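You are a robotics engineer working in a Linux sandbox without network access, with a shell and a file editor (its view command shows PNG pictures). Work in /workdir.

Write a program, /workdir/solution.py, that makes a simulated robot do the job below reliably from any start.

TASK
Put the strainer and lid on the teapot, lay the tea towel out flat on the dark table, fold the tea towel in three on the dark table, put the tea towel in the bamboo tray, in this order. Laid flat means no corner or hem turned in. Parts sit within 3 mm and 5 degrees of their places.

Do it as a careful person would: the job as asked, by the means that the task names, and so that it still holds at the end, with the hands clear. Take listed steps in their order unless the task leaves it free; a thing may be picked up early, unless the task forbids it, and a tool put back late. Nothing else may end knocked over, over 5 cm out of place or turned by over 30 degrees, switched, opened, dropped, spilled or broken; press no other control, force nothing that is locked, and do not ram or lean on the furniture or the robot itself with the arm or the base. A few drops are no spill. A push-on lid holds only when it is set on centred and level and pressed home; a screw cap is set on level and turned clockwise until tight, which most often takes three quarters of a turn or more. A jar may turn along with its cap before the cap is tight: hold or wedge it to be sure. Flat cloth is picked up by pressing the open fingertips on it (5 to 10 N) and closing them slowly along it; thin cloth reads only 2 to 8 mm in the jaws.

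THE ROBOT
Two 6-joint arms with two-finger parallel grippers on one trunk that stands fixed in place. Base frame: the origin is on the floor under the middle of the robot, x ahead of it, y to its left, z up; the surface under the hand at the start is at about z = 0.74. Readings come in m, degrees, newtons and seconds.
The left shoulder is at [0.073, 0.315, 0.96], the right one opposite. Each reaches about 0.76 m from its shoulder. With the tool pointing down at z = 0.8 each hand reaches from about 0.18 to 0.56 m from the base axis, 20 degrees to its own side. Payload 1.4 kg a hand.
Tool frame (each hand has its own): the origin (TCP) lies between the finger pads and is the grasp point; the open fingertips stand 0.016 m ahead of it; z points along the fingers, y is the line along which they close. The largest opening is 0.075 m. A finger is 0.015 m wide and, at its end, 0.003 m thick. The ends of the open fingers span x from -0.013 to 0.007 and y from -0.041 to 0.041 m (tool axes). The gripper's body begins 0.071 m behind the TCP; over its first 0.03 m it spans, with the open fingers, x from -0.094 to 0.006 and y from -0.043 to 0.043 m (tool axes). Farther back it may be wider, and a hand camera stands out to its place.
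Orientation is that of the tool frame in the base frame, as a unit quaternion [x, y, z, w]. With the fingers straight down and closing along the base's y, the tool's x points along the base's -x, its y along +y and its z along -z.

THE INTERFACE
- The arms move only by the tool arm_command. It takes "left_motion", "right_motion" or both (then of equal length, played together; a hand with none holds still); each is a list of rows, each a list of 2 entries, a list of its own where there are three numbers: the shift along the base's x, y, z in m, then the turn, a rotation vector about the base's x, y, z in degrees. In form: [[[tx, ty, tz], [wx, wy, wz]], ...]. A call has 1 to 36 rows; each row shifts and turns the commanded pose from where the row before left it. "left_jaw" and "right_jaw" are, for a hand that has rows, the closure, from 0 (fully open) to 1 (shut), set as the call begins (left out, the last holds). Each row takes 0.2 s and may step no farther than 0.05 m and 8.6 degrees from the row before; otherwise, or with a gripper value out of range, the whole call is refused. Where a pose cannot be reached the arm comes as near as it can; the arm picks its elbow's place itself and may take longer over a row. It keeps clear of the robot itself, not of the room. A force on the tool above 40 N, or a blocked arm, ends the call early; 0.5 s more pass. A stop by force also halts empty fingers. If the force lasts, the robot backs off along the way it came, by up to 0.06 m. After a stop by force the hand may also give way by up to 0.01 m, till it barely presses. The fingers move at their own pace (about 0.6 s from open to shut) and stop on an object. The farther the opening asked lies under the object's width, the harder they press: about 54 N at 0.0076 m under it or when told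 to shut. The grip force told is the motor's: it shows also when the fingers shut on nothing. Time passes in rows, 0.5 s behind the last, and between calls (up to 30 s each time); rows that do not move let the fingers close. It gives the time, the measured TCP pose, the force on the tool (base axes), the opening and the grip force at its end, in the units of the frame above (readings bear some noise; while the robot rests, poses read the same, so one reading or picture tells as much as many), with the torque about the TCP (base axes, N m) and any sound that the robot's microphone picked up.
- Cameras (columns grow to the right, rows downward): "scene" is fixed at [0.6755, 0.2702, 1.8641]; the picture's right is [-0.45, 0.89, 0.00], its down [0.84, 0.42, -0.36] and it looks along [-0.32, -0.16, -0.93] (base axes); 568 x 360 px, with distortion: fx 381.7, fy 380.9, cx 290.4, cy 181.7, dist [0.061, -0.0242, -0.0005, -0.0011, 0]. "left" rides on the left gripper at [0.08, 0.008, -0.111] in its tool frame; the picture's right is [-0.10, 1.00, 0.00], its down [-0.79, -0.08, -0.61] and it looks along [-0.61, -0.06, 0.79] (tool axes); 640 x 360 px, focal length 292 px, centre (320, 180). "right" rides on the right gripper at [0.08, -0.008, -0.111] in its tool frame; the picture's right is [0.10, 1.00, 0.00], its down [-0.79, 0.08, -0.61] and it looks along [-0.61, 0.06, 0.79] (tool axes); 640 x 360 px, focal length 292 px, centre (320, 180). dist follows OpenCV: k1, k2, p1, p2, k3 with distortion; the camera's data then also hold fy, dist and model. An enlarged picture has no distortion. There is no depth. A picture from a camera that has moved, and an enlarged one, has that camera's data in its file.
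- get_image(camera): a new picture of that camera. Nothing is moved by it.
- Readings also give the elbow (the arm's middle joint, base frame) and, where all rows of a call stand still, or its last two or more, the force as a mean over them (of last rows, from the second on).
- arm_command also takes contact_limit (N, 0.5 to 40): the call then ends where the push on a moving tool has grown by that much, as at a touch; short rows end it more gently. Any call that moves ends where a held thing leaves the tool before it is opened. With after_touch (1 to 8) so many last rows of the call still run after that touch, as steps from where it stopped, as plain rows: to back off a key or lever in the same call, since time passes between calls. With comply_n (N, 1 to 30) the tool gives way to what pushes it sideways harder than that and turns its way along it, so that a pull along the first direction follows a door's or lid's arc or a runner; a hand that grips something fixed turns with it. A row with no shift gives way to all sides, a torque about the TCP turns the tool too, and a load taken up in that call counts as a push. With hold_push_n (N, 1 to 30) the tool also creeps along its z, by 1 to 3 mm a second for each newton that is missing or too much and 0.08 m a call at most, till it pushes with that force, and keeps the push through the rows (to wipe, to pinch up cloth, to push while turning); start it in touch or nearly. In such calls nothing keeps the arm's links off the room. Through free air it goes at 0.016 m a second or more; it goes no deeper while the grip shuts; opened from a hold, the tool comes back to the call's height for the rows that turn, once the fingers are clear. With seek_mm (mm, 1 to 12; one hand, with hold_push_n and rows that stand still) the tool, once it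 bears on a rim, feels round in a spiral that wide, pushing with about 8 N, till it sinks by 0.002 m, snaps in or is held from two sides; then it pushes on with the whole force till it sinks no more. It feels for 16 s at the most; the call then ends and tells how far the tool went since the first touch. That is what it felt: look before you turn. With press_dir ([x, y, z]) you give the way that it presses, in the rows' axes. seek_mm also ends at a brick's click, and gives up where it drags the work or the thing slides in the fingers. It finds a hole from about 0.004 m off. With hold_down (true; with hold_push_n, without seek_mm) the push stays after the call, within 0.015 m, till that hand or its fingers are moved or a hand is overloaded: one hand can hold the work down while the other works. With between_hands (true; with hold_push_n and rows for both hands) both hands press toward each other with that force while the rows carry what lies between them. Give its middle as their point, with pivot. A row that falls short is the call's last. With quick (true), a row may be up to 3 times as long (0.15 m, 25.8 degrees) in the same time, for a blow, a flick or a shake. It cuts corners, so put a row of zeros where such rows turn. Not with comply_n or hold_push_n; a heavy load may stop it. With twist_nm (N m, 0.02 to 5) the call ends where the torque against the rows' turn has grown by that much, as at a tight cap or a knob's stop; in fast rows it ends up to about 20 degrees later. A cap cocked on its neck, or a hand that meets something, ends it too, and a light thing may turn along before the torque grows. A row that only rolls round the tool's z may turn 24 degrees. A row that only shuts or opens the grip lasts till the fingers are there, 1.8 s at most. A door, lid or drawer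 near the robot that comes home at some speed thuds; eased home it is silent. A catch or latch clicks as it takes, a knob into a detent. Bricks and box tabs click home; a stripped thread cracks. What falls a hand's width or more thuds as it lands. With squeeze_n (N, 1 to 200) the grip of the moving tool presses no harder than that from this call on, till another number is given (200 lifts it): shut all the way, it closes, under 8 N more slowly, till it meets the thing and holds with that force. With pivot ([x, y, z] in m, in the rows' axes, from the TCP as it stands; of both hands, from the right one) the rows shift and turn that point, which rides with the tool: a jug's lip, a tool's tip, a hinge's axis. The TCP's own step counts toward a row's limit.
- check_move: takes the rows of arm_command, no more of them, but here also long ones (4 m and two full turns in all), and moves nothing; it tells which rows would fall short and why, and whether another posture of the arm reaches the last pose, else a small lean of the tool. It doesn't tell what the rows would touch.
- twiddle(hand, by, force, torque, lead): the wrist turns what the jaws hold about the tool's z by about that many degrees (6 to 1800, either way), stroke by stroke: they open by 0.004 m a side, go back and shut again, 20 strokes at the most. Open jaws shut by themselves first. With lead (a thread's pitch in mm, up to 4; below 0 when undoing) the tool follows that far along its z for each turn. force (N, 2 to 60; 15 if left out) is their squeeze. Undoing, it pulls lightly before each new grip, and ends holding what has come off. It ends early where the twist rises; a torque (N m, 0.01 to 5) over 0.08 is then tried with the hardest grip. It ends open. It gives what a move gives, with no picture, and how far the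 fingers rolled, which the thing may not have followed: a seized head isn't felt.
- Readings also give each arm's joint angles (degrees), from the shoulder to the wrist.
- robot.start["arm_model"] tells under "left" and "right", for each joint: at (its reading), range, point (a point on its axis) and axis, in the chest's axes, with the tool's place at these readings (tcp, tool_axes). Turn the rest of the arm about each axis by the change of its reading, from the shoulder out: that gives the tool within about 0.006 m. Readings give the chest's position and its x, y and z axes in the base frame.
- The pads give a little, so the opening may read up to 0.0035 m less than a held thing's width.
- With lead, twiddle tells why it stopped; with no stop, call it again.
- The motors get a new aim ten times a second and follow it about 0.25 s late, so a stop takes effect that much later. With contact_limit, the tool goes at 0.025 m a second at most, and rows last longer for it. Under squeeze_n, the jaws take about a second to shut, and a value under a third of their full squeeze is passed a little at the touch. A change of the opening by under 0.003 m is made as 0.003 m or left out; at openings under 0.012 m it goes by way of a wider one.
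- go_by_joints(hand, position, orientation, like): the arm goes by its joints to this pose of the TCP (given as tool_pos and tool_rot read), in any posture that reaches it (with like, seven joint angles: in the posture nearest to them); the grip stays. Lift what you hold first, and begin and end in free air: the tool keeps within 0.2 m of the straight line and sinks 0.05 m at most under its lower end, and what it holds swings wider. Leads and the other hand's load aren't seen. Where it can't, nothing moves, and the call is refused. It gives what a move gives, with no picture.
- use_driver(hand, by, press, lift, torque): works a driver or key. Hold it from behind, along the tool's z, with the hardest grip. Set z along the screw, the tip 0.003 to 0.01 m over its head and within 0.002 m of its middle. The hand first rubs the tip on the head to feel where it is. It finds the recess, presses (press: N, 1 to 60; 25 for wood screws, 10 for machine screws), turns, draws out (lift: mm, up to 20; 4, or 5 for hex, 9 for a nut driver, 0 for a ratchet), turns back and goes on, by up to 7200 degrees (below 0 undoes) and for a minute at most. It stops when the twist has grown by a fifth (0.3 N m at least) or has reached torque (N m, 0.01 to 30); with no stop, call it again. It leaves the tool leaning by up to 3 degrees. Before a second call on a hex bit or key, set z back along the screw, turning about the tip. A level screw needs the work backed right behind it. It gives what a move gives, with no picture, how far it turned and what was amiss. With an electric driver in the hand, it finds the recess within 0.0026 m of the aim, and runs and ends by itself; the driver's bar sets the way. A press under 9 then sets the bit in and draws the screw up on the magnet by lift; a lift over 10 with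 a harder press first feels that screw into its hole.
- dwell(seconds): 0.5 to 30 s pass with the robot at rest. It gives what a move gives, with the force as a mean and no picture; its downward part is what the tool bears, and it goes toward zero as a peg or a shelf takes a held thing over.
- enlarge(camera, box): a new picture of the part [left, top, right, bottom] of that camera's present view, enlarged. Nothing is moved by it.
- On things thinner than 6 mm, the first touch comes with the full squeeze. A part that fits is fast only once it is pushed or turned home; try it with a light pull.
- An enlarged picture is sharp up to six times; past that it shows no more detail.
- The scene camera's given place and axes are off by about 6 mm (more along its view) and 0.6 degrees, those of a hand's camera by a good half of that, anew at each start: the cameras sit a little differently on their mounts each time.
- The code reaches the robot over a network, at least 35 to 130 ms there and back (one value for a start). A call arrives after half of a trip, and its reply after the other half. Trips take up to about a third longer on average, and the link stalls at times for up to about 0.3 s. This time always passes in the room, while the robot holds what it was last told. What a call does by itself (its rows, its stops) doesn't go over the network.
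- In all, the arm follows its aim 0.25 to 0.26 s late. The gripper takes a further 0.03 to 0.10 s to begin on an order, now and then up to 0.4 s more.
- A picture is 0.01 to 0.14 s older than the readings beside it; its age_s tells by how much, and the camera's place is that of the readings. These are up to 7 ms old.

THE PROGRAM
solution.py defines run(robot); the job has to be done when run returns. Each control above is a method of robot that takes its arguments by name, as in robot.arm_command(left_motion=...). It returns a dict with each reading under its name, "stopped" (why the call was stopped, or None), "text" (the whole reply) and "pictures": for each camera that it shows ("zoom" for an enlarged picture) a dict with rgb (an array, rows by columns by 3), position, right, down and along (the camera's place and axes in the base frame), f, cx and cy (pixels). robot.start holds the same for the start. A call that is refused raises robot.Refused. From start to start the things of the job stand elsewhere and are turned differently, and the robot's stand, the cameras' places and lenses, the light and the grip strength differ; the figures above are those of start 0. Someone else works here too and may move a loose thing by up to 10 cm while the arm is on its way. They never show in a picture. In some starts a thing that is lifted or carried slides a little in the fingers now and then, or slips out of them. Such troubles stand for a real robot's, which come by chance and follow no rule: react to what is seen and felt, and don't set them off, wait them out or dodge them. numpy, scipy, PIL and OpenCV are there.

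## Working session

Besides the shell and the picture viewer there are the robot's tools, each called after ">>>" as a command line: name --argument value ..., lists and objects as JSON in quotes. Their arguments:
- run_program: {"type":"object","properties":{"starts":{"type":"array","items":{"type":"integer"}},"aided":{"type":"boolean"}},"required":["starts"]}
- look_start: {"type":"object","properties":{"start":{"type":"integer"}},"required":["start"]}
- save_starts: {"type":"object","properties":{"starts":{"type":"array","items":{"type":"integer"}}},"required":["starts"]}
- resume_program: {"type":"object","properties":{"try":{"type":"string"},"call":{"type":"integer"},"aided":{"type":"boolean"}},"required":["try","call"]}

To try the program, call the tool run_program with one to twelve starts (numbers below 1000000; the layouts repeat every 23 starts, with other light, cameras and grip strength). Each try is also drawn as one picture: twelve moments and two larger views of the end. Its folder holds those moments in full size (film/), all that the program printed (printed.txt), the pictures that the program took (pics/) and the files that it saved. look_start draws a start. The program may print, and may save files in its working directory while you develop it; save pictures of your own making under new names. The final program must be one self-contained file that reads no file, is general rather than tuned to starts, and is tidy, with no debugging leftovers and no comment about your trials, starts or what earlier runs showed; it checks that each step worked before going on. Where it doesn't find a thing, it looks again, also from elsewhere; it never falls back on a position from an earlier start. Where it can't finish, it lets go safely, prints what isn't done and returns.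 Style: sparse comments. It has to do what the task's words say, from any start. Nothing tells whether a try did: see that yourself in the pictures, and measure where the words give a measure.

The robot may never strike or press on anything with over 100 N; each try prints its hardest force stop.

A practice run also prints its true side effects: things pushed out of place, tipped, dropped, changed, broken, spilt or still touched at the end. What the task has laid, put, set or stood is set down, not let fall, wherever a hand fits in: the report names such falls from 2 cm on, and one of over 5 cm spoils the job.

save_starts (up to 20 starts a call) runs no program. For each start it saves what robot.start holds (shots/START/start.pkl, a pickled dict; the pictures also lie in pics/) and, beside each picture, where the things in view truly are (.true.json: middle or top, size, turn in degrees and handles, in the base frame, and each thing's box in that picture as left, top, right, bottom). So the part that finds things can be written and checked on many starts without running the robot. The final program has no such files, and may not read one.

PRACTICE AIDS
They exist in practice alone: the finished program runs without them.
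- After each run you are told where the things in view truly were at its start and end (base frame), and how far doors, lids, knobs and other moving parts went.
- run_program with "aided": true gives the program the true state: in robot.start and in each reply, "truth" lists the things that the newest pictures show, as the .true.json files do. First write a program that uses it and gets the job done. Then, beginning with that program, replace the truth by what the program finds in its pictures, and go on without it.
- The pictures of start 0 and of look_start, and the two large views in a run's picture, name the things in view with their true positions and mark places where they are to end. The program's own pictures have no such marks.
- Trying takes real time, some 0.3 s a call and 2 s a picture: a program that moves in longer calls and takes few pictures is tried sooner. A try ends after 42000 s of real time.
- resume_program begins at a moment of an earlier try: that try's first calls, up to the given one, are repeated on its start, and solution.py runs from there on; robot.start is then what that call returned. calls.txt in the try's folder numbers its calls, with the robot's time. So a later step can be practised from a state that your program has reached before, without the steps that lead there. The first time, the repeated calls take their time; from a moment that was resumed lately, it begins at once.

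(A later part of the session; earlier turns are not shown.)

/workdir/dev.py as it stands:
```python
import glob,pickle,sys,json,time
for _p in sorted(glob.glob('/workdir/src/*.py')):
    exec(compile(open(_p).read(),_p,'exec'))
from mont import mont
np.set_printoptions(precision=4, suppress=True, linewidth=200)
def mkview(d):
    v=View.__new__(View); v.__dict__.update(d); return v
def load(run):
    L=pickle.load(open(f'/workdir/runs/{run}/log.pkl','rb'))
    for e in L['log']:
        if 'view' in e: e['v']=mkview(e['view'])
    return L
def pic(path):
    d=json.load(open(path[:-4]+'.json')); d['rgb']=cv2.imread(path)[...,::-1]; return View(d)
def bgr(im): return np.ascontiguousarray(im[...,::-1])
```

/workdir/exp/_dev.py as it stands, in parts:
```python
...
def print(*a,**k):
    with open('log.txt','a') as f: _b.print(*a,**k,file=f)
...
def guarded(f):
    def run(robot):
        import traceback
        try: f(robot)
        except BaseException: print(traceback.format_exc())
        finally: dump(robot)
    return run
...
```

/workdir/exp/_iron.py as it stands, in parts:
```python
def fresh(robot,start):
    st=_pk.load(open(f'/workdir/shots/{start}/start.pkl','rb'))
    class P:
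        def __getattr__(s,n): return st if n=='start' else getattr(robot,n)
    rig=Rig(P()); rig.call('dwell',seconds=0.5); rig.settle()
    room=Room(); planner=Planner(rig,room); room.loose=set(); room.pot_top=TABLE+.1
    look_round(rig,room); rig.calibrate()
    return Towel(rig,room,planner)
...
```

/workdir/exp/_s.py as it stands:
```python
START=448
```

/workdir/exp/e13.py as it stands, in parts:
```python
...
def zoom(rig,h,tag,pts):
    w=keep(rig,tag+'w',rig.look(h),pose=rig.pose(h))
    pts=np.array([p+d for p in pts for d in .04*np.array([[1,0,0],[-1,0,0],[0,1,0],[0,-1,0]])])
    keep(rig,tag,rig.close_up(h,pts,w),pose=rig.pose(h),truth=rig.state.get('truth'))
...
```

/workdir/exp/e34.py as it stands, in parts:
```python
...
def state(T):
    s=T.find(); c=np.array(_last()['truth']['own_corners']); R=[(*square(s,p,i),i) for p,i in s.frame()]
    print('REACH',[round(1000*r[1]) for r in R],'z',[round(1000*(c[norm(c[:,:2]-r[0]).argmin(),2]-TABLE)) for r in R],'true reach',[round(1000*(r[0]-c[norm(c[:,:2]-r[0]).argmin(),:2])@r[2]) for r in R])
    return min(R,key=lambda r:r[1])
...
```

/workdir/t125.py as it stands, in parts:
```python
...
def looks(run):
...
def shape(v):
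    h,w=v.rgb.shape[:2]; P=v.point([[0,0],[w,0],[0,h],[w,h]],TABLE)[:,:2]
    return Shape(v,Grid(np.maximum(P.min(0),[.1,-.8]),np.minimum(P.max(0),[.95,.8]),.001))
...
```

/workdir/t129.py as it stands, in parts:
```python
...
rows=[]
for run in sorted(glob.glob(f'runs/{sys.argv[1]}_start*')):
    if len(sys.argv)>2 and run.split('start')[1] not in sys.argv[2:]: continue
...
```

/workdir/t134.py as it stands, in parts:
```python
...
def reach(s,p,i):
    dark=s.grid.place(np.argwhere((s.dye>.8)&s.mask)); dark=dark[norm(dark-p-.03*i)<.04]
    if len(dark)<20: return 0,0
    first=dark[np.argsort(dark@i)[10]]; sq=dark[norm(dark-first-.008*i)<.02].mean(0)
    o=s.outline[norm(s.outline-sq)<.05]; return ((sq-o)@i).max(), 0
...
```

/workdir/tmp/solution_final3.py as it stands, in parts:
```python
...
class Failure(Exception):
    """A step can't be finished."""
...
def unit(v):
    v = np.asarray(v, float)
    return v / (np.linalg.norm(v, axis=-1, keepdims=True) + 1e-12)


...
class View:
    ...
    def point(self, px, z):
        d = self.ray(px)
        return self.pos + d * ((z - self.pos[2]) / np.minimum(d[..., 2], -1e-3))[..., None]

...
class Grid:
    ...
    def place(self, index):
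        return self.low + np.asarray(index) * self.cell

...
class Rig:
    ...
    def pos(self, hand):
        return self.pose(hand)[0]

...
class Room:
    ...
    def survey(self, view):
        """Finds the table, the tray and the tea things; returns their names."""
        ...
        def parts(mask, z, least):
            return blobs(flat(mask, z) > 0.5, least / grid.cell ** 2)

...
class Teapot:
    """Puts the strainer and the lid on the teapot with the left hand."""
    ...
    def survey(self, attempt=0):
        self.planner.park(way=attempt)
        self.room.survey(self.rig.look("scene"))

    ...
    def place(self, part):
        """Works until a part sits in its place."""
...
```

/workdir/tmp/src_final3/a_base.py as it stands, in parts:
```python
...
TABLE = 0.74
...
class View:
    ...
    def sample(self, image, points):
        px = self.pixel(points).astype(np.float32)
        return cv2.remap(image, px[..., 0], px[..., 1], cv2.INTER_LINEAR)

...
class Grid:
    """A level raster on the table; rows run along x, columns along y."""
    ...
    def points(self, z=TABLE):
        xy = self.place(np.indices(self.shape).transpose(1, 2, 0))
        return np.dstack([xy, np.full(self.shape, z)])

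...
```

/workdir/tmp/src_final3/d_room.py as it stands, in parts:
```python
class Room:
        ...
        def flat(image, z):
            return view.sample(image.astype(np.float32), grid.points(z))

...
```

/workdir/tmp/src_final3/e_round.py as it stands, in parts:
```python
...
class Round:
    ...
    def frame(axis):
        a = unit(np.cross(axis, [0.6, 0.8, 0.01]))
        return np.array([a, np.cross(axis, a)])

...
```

View /workdir/tmp/m.png

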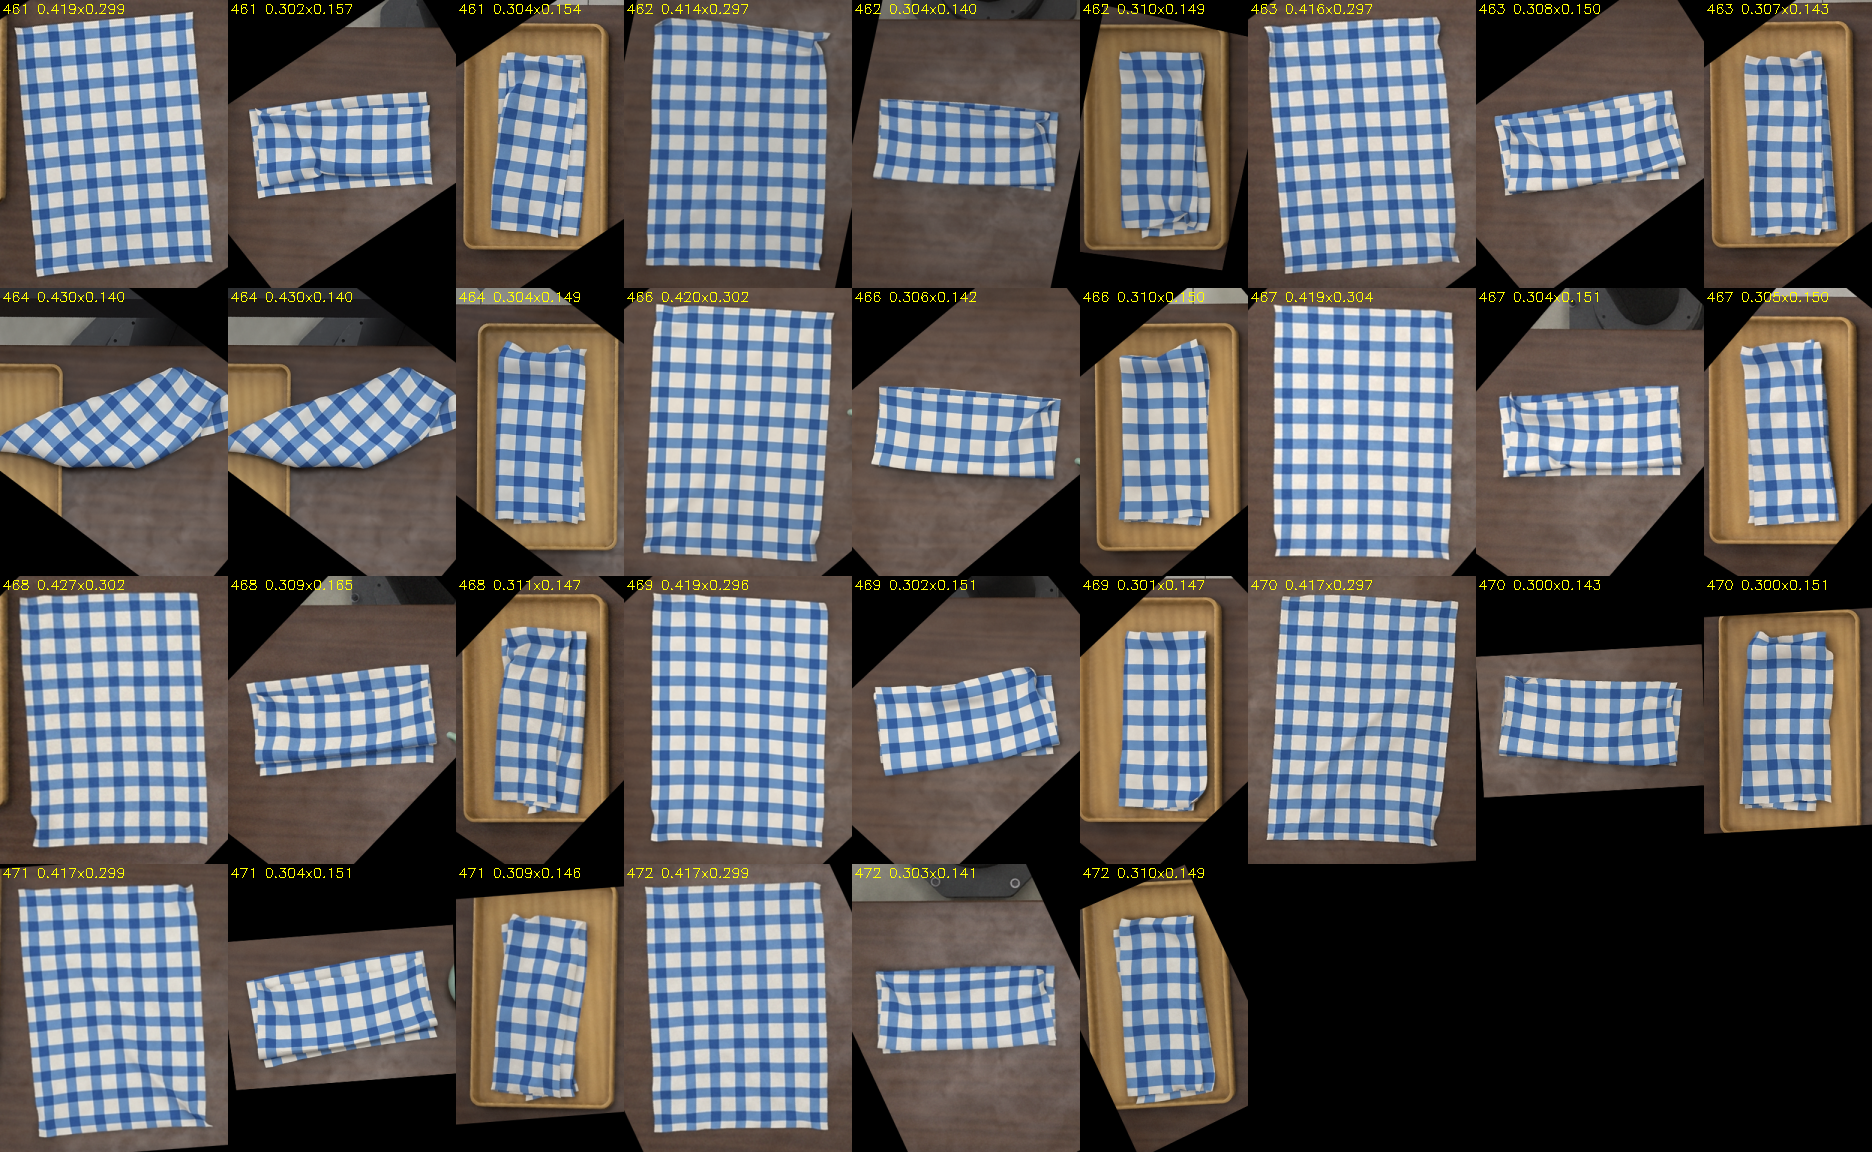

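View /workdir/runs/097_start465/film.png

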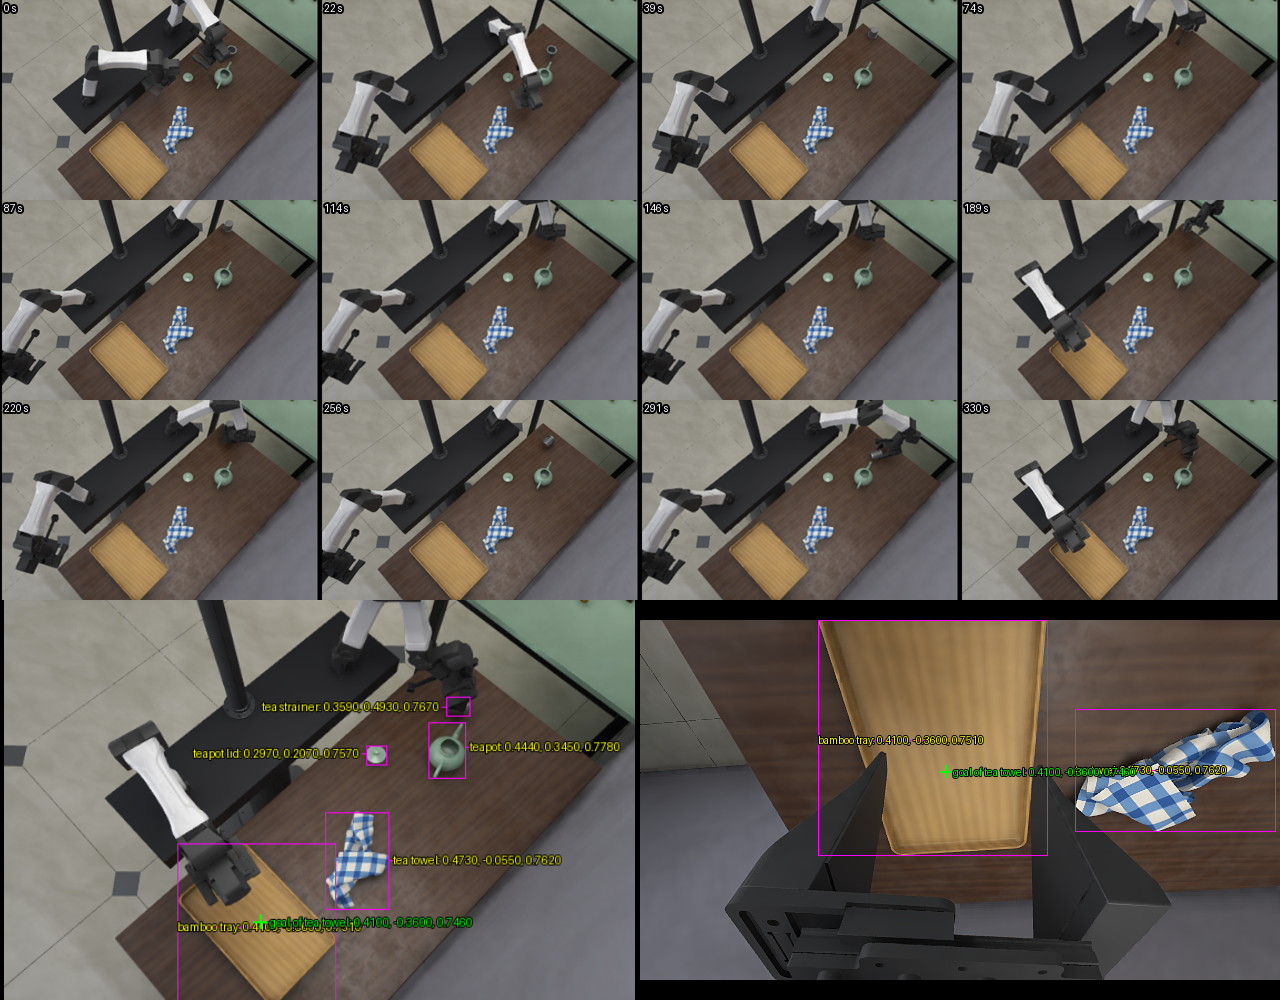

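```bash
cd /workdir; cat t132.py; cat > t142.py <<'E'
# last full-size look before the fold: corner zooms with reach
from t134 import *
rows=[]
for run in sorted(glob.glob(f'runs/{sys.argv[1]}_start*')):
    S=[]
    for n,v in looks(run)[::-1]:
        s=shape(v)
        if s.area>.108: S.append((n,v,s))
        elif S: break
    if not S: continue
    n,v,s=S[0]; print(run[-3:],[(m,x.flat(),[round(1000*reach(x,p,i)[0]) for p,i in x.frame()]) for m,_,x in S[:3][::-1]]); ims=[]
    for k,(p,i) in enumerate(s.frame()):
        im=bgr(v.sample(v.rgb,Grid(p+.035*i-.05,p+.035*i+.05,.00062).points(TABLE+.003)))[:160,:160].copy()
        cv2.putText(im,f'{run[-3:]} {1000*reach(s,p,i)[0]:.0f}',(2,12),0,0.45,(0,255,255),1); ims.append(im)
    rows.append(np.hstack(ims+[np.zeros((160,6,3),np.uint8)]))
N=3; cv2.imwrite('tmp/m.png',np.vstack([np.hstack((rows[i:i+N]+[0*rows[0]]*N)[:N]) for i in range(0,len(rows),N)]))
E
python3 t142.py 097
```

```text
from t125 import *
rows=[]
for n0 in sys.argv[2:]:
    run=f'runs/{sys.argv[1]}_start{n0}'
    for n,v in looks(run)[::-1]:
        s=shape(v)
        if s.area>.108 and .39<s.box()[2]<.45 and s.box()[3]<.33: break
    print(n0,n,round(s.area,3),s.flat(),[int(1000*norm(s.outline-p).min()) for p,i in s.frame()])
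    ims=[bgr(v.sample(v.rgb,Grid(p+.025*i-.045,p+.025*i+.045,.0005).points(TABLE+.003)))[:178,:178] for p,i in s.frame()]
    im=np.hstack(ims); cv2.putText(im,n0,(2,15),0,0.6,(0,255,255),2); rows.append(im)
N=2; cv2.imwrite('tmp/m.png',np.vstack([np.hstack((rows[i:i+N]+[0*rows[0]]*N)[:N]) for i in range(0,len(rows),N)]))
461 [(206, True, [29, 28, 29, 29]), (216, False, [30, 0, 0, 26])]
462 [(1274, True, [27, 28, 46, 18]), (1288, True, [26, 28, 44, 19]), (1302, True, [26, 28, 44, 19])]
463 [(419, True, [27, 29, 21, 30]), (433, True, [27, 29, 24, 30])]
464 [(193, False, [28, 12, 26, 28])]
466 [(281, True, [25, 27, 30, 27])]
467 [(179, True, [29, 25, 25, 29])]
468 [(161, True, [29, 25, 27, 28]), (171, False, [0, 36, 30, 0])]
469 [(144, True, [26, 26, 23, 30])]
470 [(1270, True, [24, 27, 28, 24])]
471 [(565, True, [29, 25, 26, 28]), (574, False, [29, 0, 25, 33])]
472 [(1647, True, [29, 21, 21, 29]), (1672, True, [29, 29, 24, 28])]
```

View /workdir/tmp/m.png

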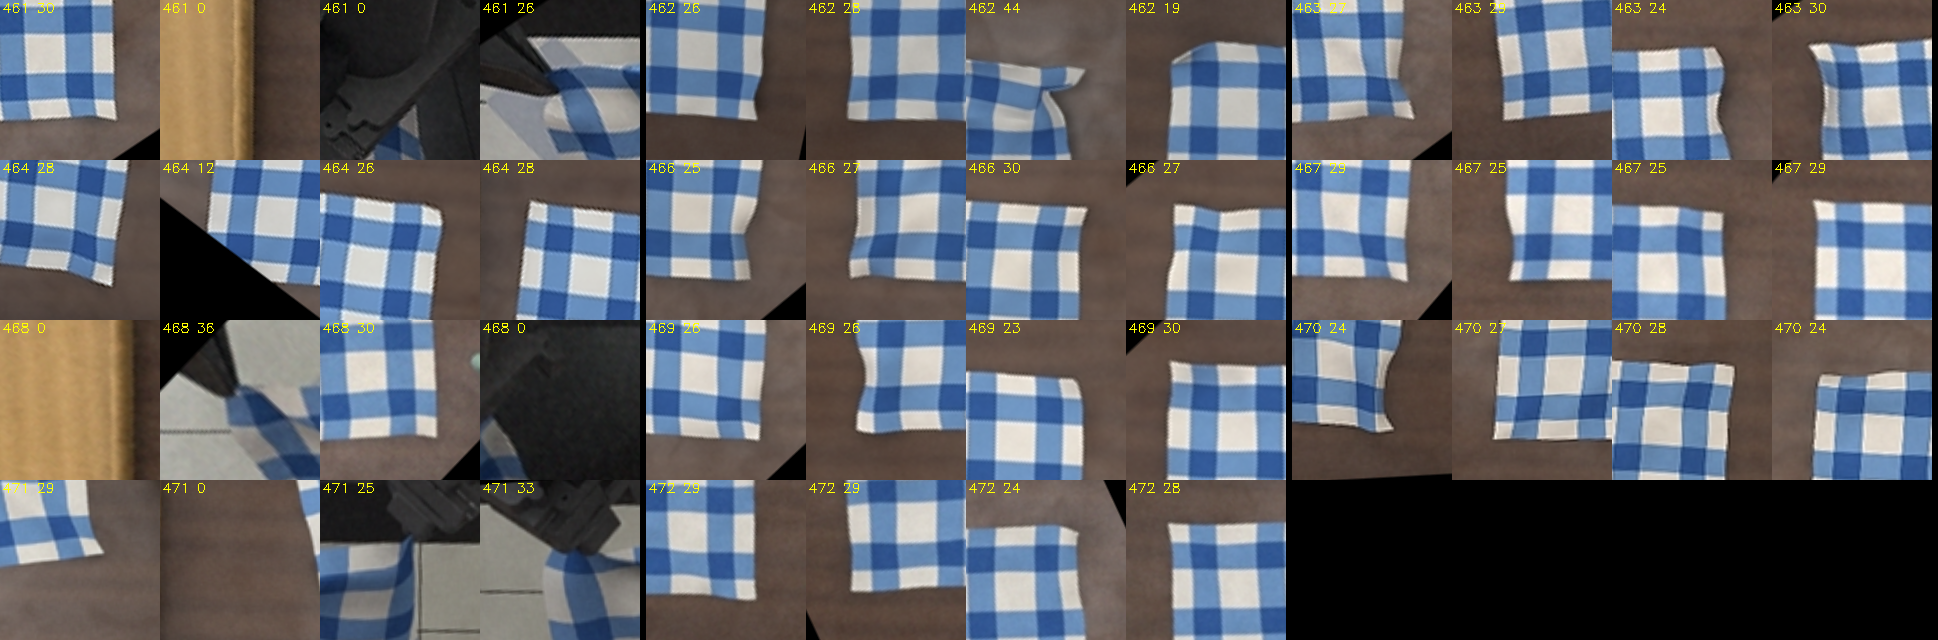

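```bash
cd /workdir; ls runs/097_start464/pics | grep png | awk -F_ '$1>=190 && $1<=200' | tr '\n' ' '; python3 - <<'E'
from t125 import *
rows=[]
for st,n in ((461,206),(468,161),(471,565)):
    v=dict(looks(f'runs/097_start{st}'))[n]; s=shape(v); ims=[]
    for p,i in s.frame():
        im=bgr(v.sample(v.rgb,Grid(p+.035*i-.05,p+.035*i+.05,.00062).points(TABLE+.003)))[:160,:160].copy(); cv2.putText(im,str(st),(2,12),0,0.45,(0,255,255),1); ims.append(im)
    rows.append(np.hstack(ims))
fs=[f for f in sorted(glob.glob('runs/097_start464/pics/*zoom.png')) if 193<int(os.path.basename(f)[:3])<199]; print(fs)
cv2.imwrite('tmp/m.png',np.hstack([np.vstack(rows),cv2.resize(cv2.imread(fs[0]),(853,480))]))
E
python3 - <<'E'
import glob,os,cv2,numpy as np
fs=sorted(glob.glob('/workdir/runs/097_start465/pics/*zoom.png'))[6:]; ims=[]
for f in fs[:48]:
    im=cv2.resize(cv2.imread(f),(240,140)); cv2.putText(im,os.path.basename(f)[:3],(2,14),0,.5,(0,255,255),1); ims.append(im)
print(len(fs)); N=8; cv2.imwrite('/workdir/tmp/m2.png',np.vstack([np.hstack((ims[i:i+N]+[0*ims[0]]*N)[:N]) for i in range(0,len(ims),N)]))
E
sed -n 16,60p runs/097_start465/calls.txt | tr '\n' ';'
```

```text
192_scene.png 193_zoom.png 195_right.png 196_zoom.png 198_left.png 199_right.png ['runs/097_start464/pics/196_zoom.png']
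55
16 10.7 s get_image;17 10.9 s get_image;18 22.2 s arm_command;19 25.5 s arm_command;20 25.6 s get_image;21 26.4 s enlarge;22 28.1 s arm_command;23 28.3 s enlarge;24 29.5 s arm_command;25 29.6 s enlarge;26 30.8 s arm_command;27 30.9 s enlarge;28 32.1 s arm_command;29 34.4 s arm_command;30 36.5 s arm_command;31 38.6 s arm_command;32 38.7 s get_image;33 39.4 s enlarge;34 43.1 s arm_command;35 43.2 s get_image;36 43.6 s enlarge;37 49.6 s arm_command;38 49.7 s get_image;39 50.1 s enlarge;40 54.2 s arm_command;41 54.3 s get_image;42 55.0 s enlarge;43 56.4 s enlarge;44 57.8 s enlarge;45 59.2 s enlarge;46 60.7 s enlarge;47 74.0 s arm_command;48 74.2 s get_image;49 74.3 s enlarge;50 80.9 s arm_command;51 81.0 s get_image;52 81.5 s enlarge;53 87.1 s arm_command;54 87.2 s get_image;55 87.9 s enlarge;56 89.3 s enlarge;57 90.8 s enlarge;58 92.2 s enlarge;59 93.6 s enlarge;60 107.0 s arm_command;
```

View /workdir/tmp/m.png

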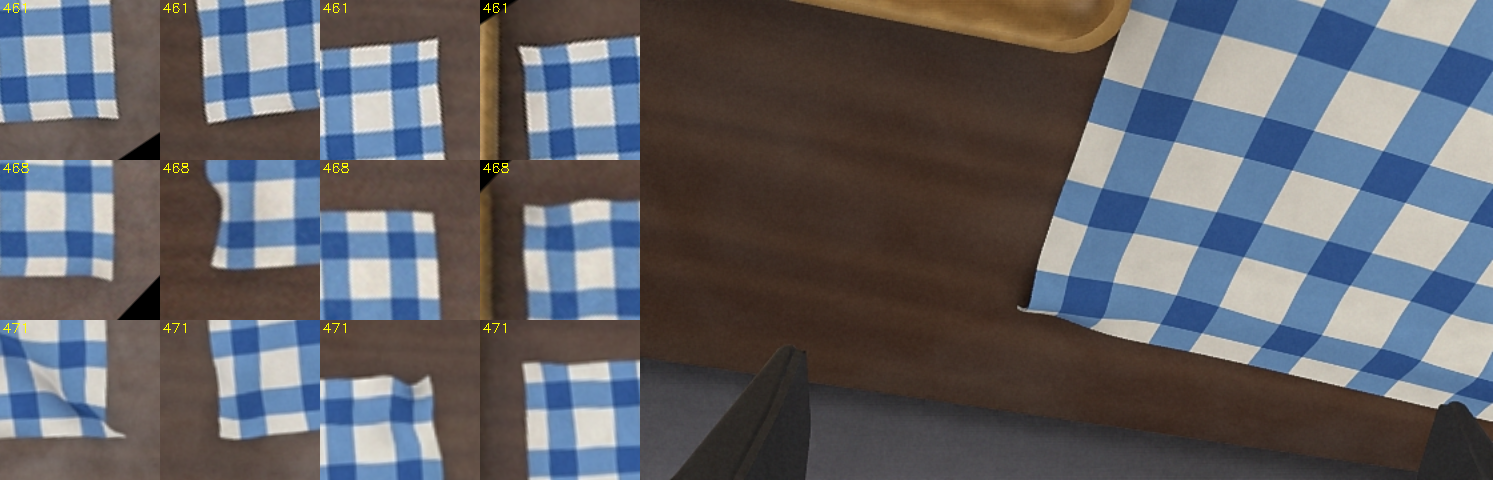

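View /workdir/tmp/m2.png

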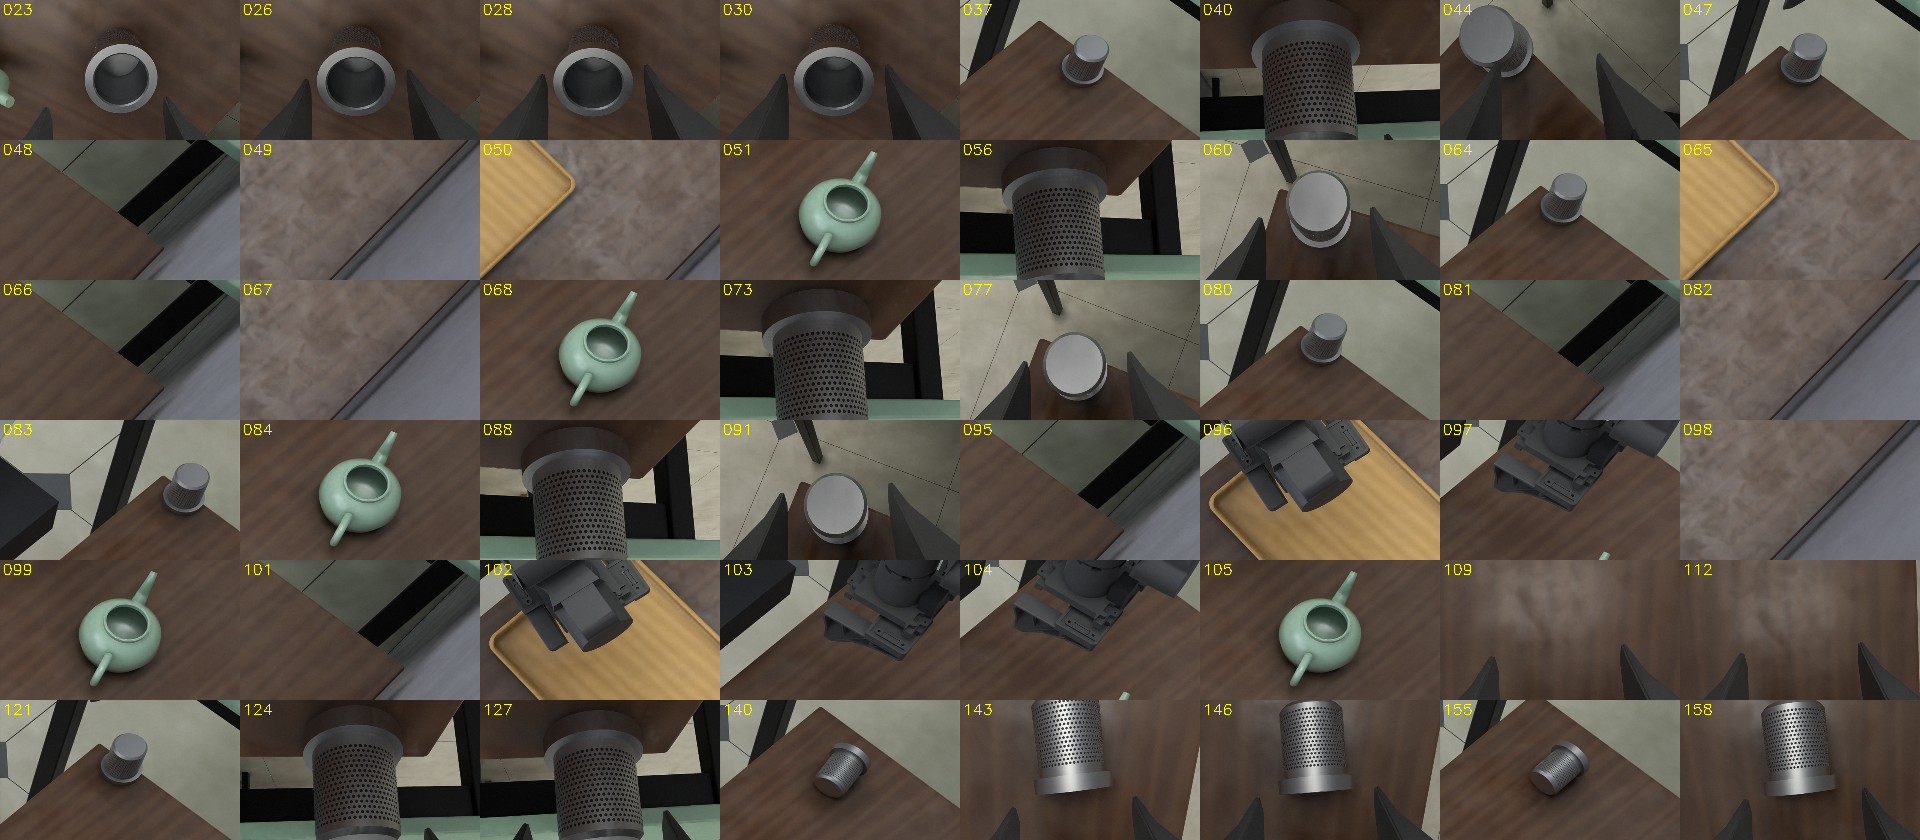

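```bash
cd /workdir; python3 - <<'E'
from dev import *
v=pic('runs/097_start464/pics/196_zoom.png'); h,w=v.rgb.shape[:2]; p=v.point([[(1022-640)/853*w,308/480*h]],TABLE+.005)[0]; d=unit(v.pos-p)
print('464 tip',p.round(3),'camera',v.pos.round(3),'toward camera',d.round(2))
E
cat > exp/e38.py <<'E'
def _exp(robot):
    T=fresh(robot,START); T.room.loose={'strainer','lid'}; K=Teapot(T.rig,T.room,T.planner)
    loc=Teapot.locate
    def l(K,*a):
        if K.rig.state['t']>LIMIT: raise Failure('time')
        return loc(K,*a)
    Teapot.locate=l
    K.survey(); T.room.parts.pop('strainer',0); K.place(K.PARTS[0])
run=guarded(_exp)
E
printf "START=465\nLIMIT=150\n" > exp/_s.py; python3 build.py exp/_iron.py exp/_s.py exp/e38.py; cat src/e_round.py | sed -n 60,135p
```

```text
464 tip [ 0.753 -0.246  0.745] camera [ 0.378 -0.281  1.075] toward camera [-0.75 -0.07  0.66]
        """A few poses near the guessed ones where many edges of the picture run along the marks."""
        slopes = self.slopes(view, max(1.2, 0.0005 * view.f[0] / norm(guesses[0][0] - view.pos)))
        edges = np.pad((slopes ** 2).sum(0) / ((abs(slopes) ** 2).sum(0) + 0.04 ** 2) * shown, 1)
        span = np.arange(-reach, reach + 1e-4, 0.001)
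        shifts = np.array(list(itertools.product(span, span, np.arange(-rise, rise + 1e-4, 0.001))))
        fits = []
        for middle, axis in guesses:
            points, _, normal = self.trace(view, middle, axis, 48)
            px = np.clip(view.pixel(middle + points + shifts[:, None]) + 1.5, 0, np.array(edges.shape[::-1]) - 1).astype(int)
            score = (edges[px[..., 1], px[..., 0]] @ (normal @ [1, -1j]) ** 2).real / np.sqrt(len(points) + 1)
            for _ in range(max(1, 4 // len(guesses))):
                best = shifts[score.argmax()]
                fits.append(Fit(score.max(), middle + best, axis))
                score[norm(shifts - best) < 0.0025] = -1
        return sorted(fits, key=lambda fit: -fit.share)[:8]

    def refine(self, view, slopes, shown, start, axis, height, play):
        """Fits the marks to the nearest edges; the share is that of the marks which were met."""
        scale, frame = view.f[0] / norm(start - view.pos), self.frame(axis)
        steps = np.linspace(-2, 2, 41)

        def read(image, px):
            return ndimage.map_coordinates(image, [px[..., 1], px[..., 0]], order=1)

        def gaps(v):
            px = view.pixel(start + v[:3] / 1000 + points @ turn(v[3:] @ frame).T)
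            return dot(px - found, normal)[used] / max(scale * 0.0002, 0.5)

        def residual(v):
            gap = gaps(v)
            return np.r_[gap / (1 + gap ** 2) ** 0.35, (start[2] + v[2] / 1000 - height) / 0.003, v[3:] / play]

        v = np.zeros(5)
        for width in [0.0016, 0.0012] * (play > 5) + [0.0008, 0.0006, 0.0004, 0.0003]:
            tilt = turn(v[3:] @ frame)
            points, px, normal = self.trace(view, start + v[:3] / 1000, tilt @ axis)
            points, visible = points @ tilt, read(shown, px) > 0.99
            line = px[:, None] + normal[:, None] * steps[:, None] * max(width * scale, 1)
            rise = norm(np.stack([(read(s, line) * (normal @ [1, -1j])[:, None]).real for s in slopes], -1))
            peak = np.pad((rise[:, 1:-1] > rise[:, :-2]) & (rise[:, 1:-1] >= rise[:, 2:]), ((0, 0), (1, 1)))
            worth = peak * np.sqrt(rise) * (rise > 0.012) * np.exp(-steps ** 2 / 2)
            found, used = line[np.arange(len(px)), worth.argmax(1)], visible & worth.any(1)
            v = optimize.least_squares(residual, v, max_nfev=15).x
        return Fit(np.exp(-gaps(v) ** 2 / 2).sum() / max(visible.sum(), 55), start + v[:3] / 1000, turn(v[3:] @ frame) @ axis)

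    def find(self, view, middle, axis=UP, reach=0.008, play=0.4, hidden=False, least=0.38):
        """The best fit near a guess, whose axis may be off by about play degrees; None if the thing isn't there."""
        shown = np.pad(np.ones(np.array(view.rgb.shape[:2]) - 6), 3) * np.logical_not(hidden)
        slopes = self.slopes(view, 1.2)
        starts = [middle] + [fit.middle for fit in self.search(view, [(middle, axis)], reach, 0.005, shown)]
        fit = max((self.refine(view, slopes, shown, start, axis, middle[2], play) for start in starts), key=lambda f: f.share)
        return fit if fit.share > least else None

    def poses(self, view, guesses, reach, rise=0.0):
        """Fits near any of many guessed poses (middle, axis), the best first."""
        shown = np.pad(np.ones(np.array(view.rgb.shape[:2]) - 6), 3)
        slopes = self.slopes(view, 1.2)
        fits = [self.refine(view, slopes, shown, middle, axis, middle[2], 6)
                for _, middle, axis in self.search(view, guesses, reach, rise, shown)]
        return sorted(fits, key=lambda fit: -fit.share)


def band(radius, top, bottom):
    """The edges of a short cylinder, seen from any side."""
    return (radius, top, 0, 180), (radius, top, 90, 0), (radius, bottom, 90, 180), (radius, bottom, 90, 0)


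SIDE_EDGES = (41.5, -16.2, 38, 51), (48.1, -24.4, 49, 80), (51.7, -45.3, 78, 100)
FLANGE_EDGES = (29, 0, 0, 180), (22.6, 0, 0, 180), (21.4, -1.2, -45, 180), (29, -10, 92, 180)
BELLY = Round(*SIDE_EDGES)
POT = Round(*SIDE_EDGES, (27.5, 0, 0, 180), (26, -1.3, -45, 180))
FLANGE = Round(*FLANGE_EDGES)
STRAINER = Round(*FLANGE_EDGES, (24.2, -57.2, 102, 180))
LID = Round((29, 0, 0, 180), (29, -4, 92, 180))
FALLEN_STRAINER = Round(*band(29, 0, -10), (22.6, 0, 0, 180), (24, -58, 98, 180), (22.5, -60, 180, 0), wall=(24.4, -18, -55))
FALLEN_LID = Round(*band(29, 0, -4), (29, -4, 180, 90), (8.5, 22, 0, 180), (18.3, -11.5, 180, 0))
```

>>> save_starts --starts '[465]'

```text
shots/465: start.pkl, pics/000_scene.true.json, pics/000_right.true.json, pics/000_left.true.json
```

>>> resume_program --try "runs/097_start465" --call 31 --aided true

```text
start 465: the program ran to its end; ended at 153 s after 96 calls; force stops 0; side effects: none; picture: runs/099_start465/film.png
truly, at the start (base frame, m): teapot middle [0.444, 0.345, 0.778], turned -73.0 degrees; tea strainer middle [0.366, 0.5, 0.77], turned -106.0 degrees; teapot lid middle [0.297, 0.207, 0.757], turned 71.0 degrees; tea towel middle [0.473, -0.055, 0.762], its own corners [[0.435, 0.053, 0.741], [0.428, -0.029, 0.741], [0.561, -0.152, 0.741], [0.434, -0.084, 0.772]], 19% lying open; dark table top [0.485, 0.0, 0.74], turned -90.0 degrees; towel tray top [0.41, -0.36, 0.746], turned -90.0 degrees; bamboo tray middle [0.41, -0.36, 0.751], turned -90.0 degrees
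truly, at the end (base frame, m): teapot middle [0.444, 0.345, 0.778], turned -73.0 degrees; tea strainer middle [0.444, 0.343, 0.796], turned -12.0 degrees; teapot lid middle [0.297, 0.207, 0.757], turned 71.0 degrees; tea towel middle [0.473, -0.055, 0.762], its own corners [[0.435, 0.053, 0.741], [0.428, -0.029, 0.741], [0.561, -0.152, 0.741], [0.434, -0.084, 0.772]], 19% lying open; dark table top [0.485, 0.0, 0.74], turned -90.0 degrees; towel tray top [0.41, -0.36, 0.746], turned -90.0 degrees; bamboo tray middle [0.41, -0.36, 0.751], turned -90.0 degrees
```

```bash
cd /workdir; cp tmp/solution_final3.py solution.py; d=$(ls -d runs/* | tail -1); echo $d; sed 's/np.float64//g; s/array//g' $d/log.txt | cut -c1-200 | grep -v "^     {" | head -70; python3 - <<'E'
import glob,os,cv2,numpy as np
fs=sorted(glob.glob('/workdir/runs/097_start465/pics/*zoom.png'))[-11:]+sorted(glob.glob('/workdir/runs/097_start465/film/*'))[-4:]; ims=[]
for f in fs:
    im=cv2.resize(cv2.imread(f),(380,230)); cv2.putText(im,os.path.basename(f)[:8],(2,14),0,.5,(0,255,255),1); ims.append(im)
N=5; cv2.imwrite('/workdir/tmp/m2.png',np.vstack([np.hstack((ims[i:i+N]+[0*ims[0]]*N)[:N]) for i in range(0,len(ims),N)]))
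E
```

```text
runs/099_start465
   survey -> None t 58.6
   survey -> None t 58.6
      poses [((0.62), ([0.266, 0.624, 0.716]), ([ 0.01, -0.05, -1.  ])), ((0.35), ([0.276, 0.593, 0.757]), ([ 0.33, -0.93,  0.17]))]
   locate -> Fit(share=(0.6229776149042233), middle=([0.2657, 0.6237, 0.7164]), axis=([ 0.0099, -0.05  , -0.9987])) t 58.6
   swing -> (([-0.14,  0.69, -0.71]), ([0.27, 0.56, 0.8 ]), ([-0.63,  0.11, -0.77])) t 58.6
      poses [((0.55), ([0.272, 0.617, 0.721]), ([ 0.01, -0.04, -1.  ])), ((0.48), ([0.262, 0.634, 0.716]), ([-0.2 , -0.09, -0.97]))]
   swing -> (([-0.12,  0.7 , -0.71]), ([0.27, 0.56, 0.8 ]), ([-0.63,  0.11, -0.77])) t 63.8
      poses [((0.7), ([0.273, 0.612, 0.726]), ([ 0.01, -0.01, -1.  ])), ((0.57), ([0.269, 0.622, 0.722]), ([ 0.02, -0.23, -0.97]))]
   swing -> (([-0.42,  0.49, -0.77]), ([0.31, 0.58, 0.8 ]), ([ 0.12,  0.7 , -0.71])) t 66.7
    SHUT l z=0.754 F=0 lean=40 open=75 w=54.9 
   set_down -> None t 85.5
   set_upright -> None t 85.5
   survey -> None t 87.6
      poses [((0.5), ([0.311, 0.551, 0.785]), ([0.12, 0.99, 0.09])), ((0.41), ([0.305, 0.495, 0.786]), ([-0.08, -0.99,  0.09]))]
   locate -> Fit(share=(0.4993892586736545), middle=([0.3111, 0.5511, 0.7853]), axis=([0.1167, 0.9888, 0.0926])) t 87.6
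   swing -> (([-0.04, -0.34, -0.94]), ([0.37, 0.55, 0.8 ]), ([ 0.63,  0.53, -0.57])) t 87.6
      poses [((0.48), ([0.307, 0.562, 0.78 ]), ([0.14, 0.97, 0.22])), ((0.47), ([0.308, 0.554, 0.778]), ([ 0.12,  0.99, -0.08]))]
   swing -> (([-0.05, -0.34, -0.94]), ([0.37, 0.55, 0.8 ]), ([ 0.63,  0.53, -0.57])) t 91.6
      poses [((0.75), ([0.308, 0.563, 0.765]), ([0.13, 0.99, 0.11])), ((0.51), ([0.303, 0.561, 0.773]), ([0.11, 0.99, 0.09]))]
   swing -> (([-0.05, -0.34, -0.94]), ([0.37, 0.55, 0.8 ]), ([ 0.63,  0.53, -0.57])) t 94.6
    SHUT l z=0.757 F=-1 lean=20 open=75 w=55.6 
   set_down -> None t 108.7
   set_upright -> None t 108.7
   survey -> None t 111.6
      poses [((0.68), ([0.365, 0.554, 0.786]), ([ 0.01, -0.01,  1.  ])), ((0.5), ([0.364, 0.554, 0.72 ]), ([ 0.  , -0.05, -1.  ]))]
   locate -> Fit(share=(0.6830374125060132), middle=([0.3648, 0.5537, 0.7864]), axis=([ 0.013 , -0.0109,  0.9999])) t 111.6
      find STRAINER [ 15.6 -10.1   5.7] [ 0.4 -0.2] 0.41 NONE
   take MISHAP t 118.8
   put_on MISHAP t 118.8
   put_down -> None t 118.8
   survey -> None t 121.1
      poses [((0.66), ([0.402, 0.47 , 0.79 ]), ([ 0.01, -0.01,  1.  ])), ((0.43), ([0.401, 0.472, 0.724]), ([-0.  , -0.03, -1.  ]))]
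   locate -> Fit(share=(0.6553923611787628), middle=([0.402 , 0.4704, 0.7902]), axis=([ 0.0085, -0.0077,  0.9999])) t 121.1
      find STRAINER [ 1.4 -6.1  7.9] [-0.2  0.1] 0.86 
      find STRAINER [ 0.4 -1.8 -0.1] [-0.1  0.1] 0.83 
      find STRAINER [0.4 0.2 0.5] [-0.4 -0. ] 0.82 
      find STRAINER [-0.3 -0.1  0.1] [-0.3 -0. ] 0.83 
    SHUT l z=0.790 F=-1 lean=0 open=75 w=56.7 
   take -> None t 133.5
      find STRAINER [ 0.8 -0.6  0.1] [-0.4 -0.1] 0.79 
      find POT [ 0.2  4.2 -2.1] [ 0.5 -0. ] 0.73 
      find STRAINER [ 0.1 -0.  -0.1] [-0.  -0.2] 0.8 
      find POT [-0.6  1.5 -0. ] [ 0.5 -0.1] 0.74 
      find STRAINER [-0.   0.   0.1] [-0.1  0.1] 0.77 
      find POT [ 0.2 -0.1  0.2] [0.4 0.1] 0.72 
   align -> (([0.4312, 0.3383, 0.8846]), ([0.4309, 0.3375, 0.8141])) t 139.9
      find FLANGE [-0.1  0.   0.2] [0.3 0.1] 0.82 
      find BELLY [-0.5 -1.1  0.6] [ 0.1 -0. ] 0.67 
      find FLANGE [ 0.1  0.  -0.1] [0.1 0. ] 0.83 
      find BELLY [-0.3 -1.3 -0.2] [ 0.2 -0. ] 0.68 
      find FLANGE [-0. -0. -0.] [-0.6 -0. ] 0.85 
      find BELLY [0.7 0.1 0.4] [0.1 0.2] 0.68 
      find FLANGE [-0.  0.  0.] [-0.  -0.1] 0.84 
      find BELLY [-1.1 -0.  -0.3] [ 0.2 -0. ] 0.68 
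      find FLANGE [-0.1  0.   0.1] [-0. -0.] 0.83 
      find BELLY [0.1 0.2 0.2] [0.2 0.1] 0.71 
      find FLANGE [ 0. -0. -0.] [ 0.2 -0. ] 0.84 
      find BELLY [-0.1  0.1 -0.1] [ 0.2 -0.2] 0.69 
   align -> (([0.43  , 0.3351, 0.8259]), ([0.4297, 0.3355, 0.8147])) t 149.9
   insert -> (([0.4297, 0.3355, 0.8147]),) t 149.9
      find FLANGE [0.5 0.1 0.4] [-0.1  0.2] 0.9 
      find BELLY [0.3 0.6 0.4] [-0.  -0.2] 0.77 
   check -> (Fit(share=(0.896179961039032), middle=([0.4302, 0.3356, 0.825 ]), axis=([-0.0024,  0.0029,  1.    ])), (0.0005393374603879399)) t 152.8
   put_on -> (Fit(share=(0.896179961039032), middle=([0.4302, 0.3356, 0.825 ]), axis=([-0.0024,  0.0029,  1.    ])), (0.0005393374603879399)) t 152.8
```

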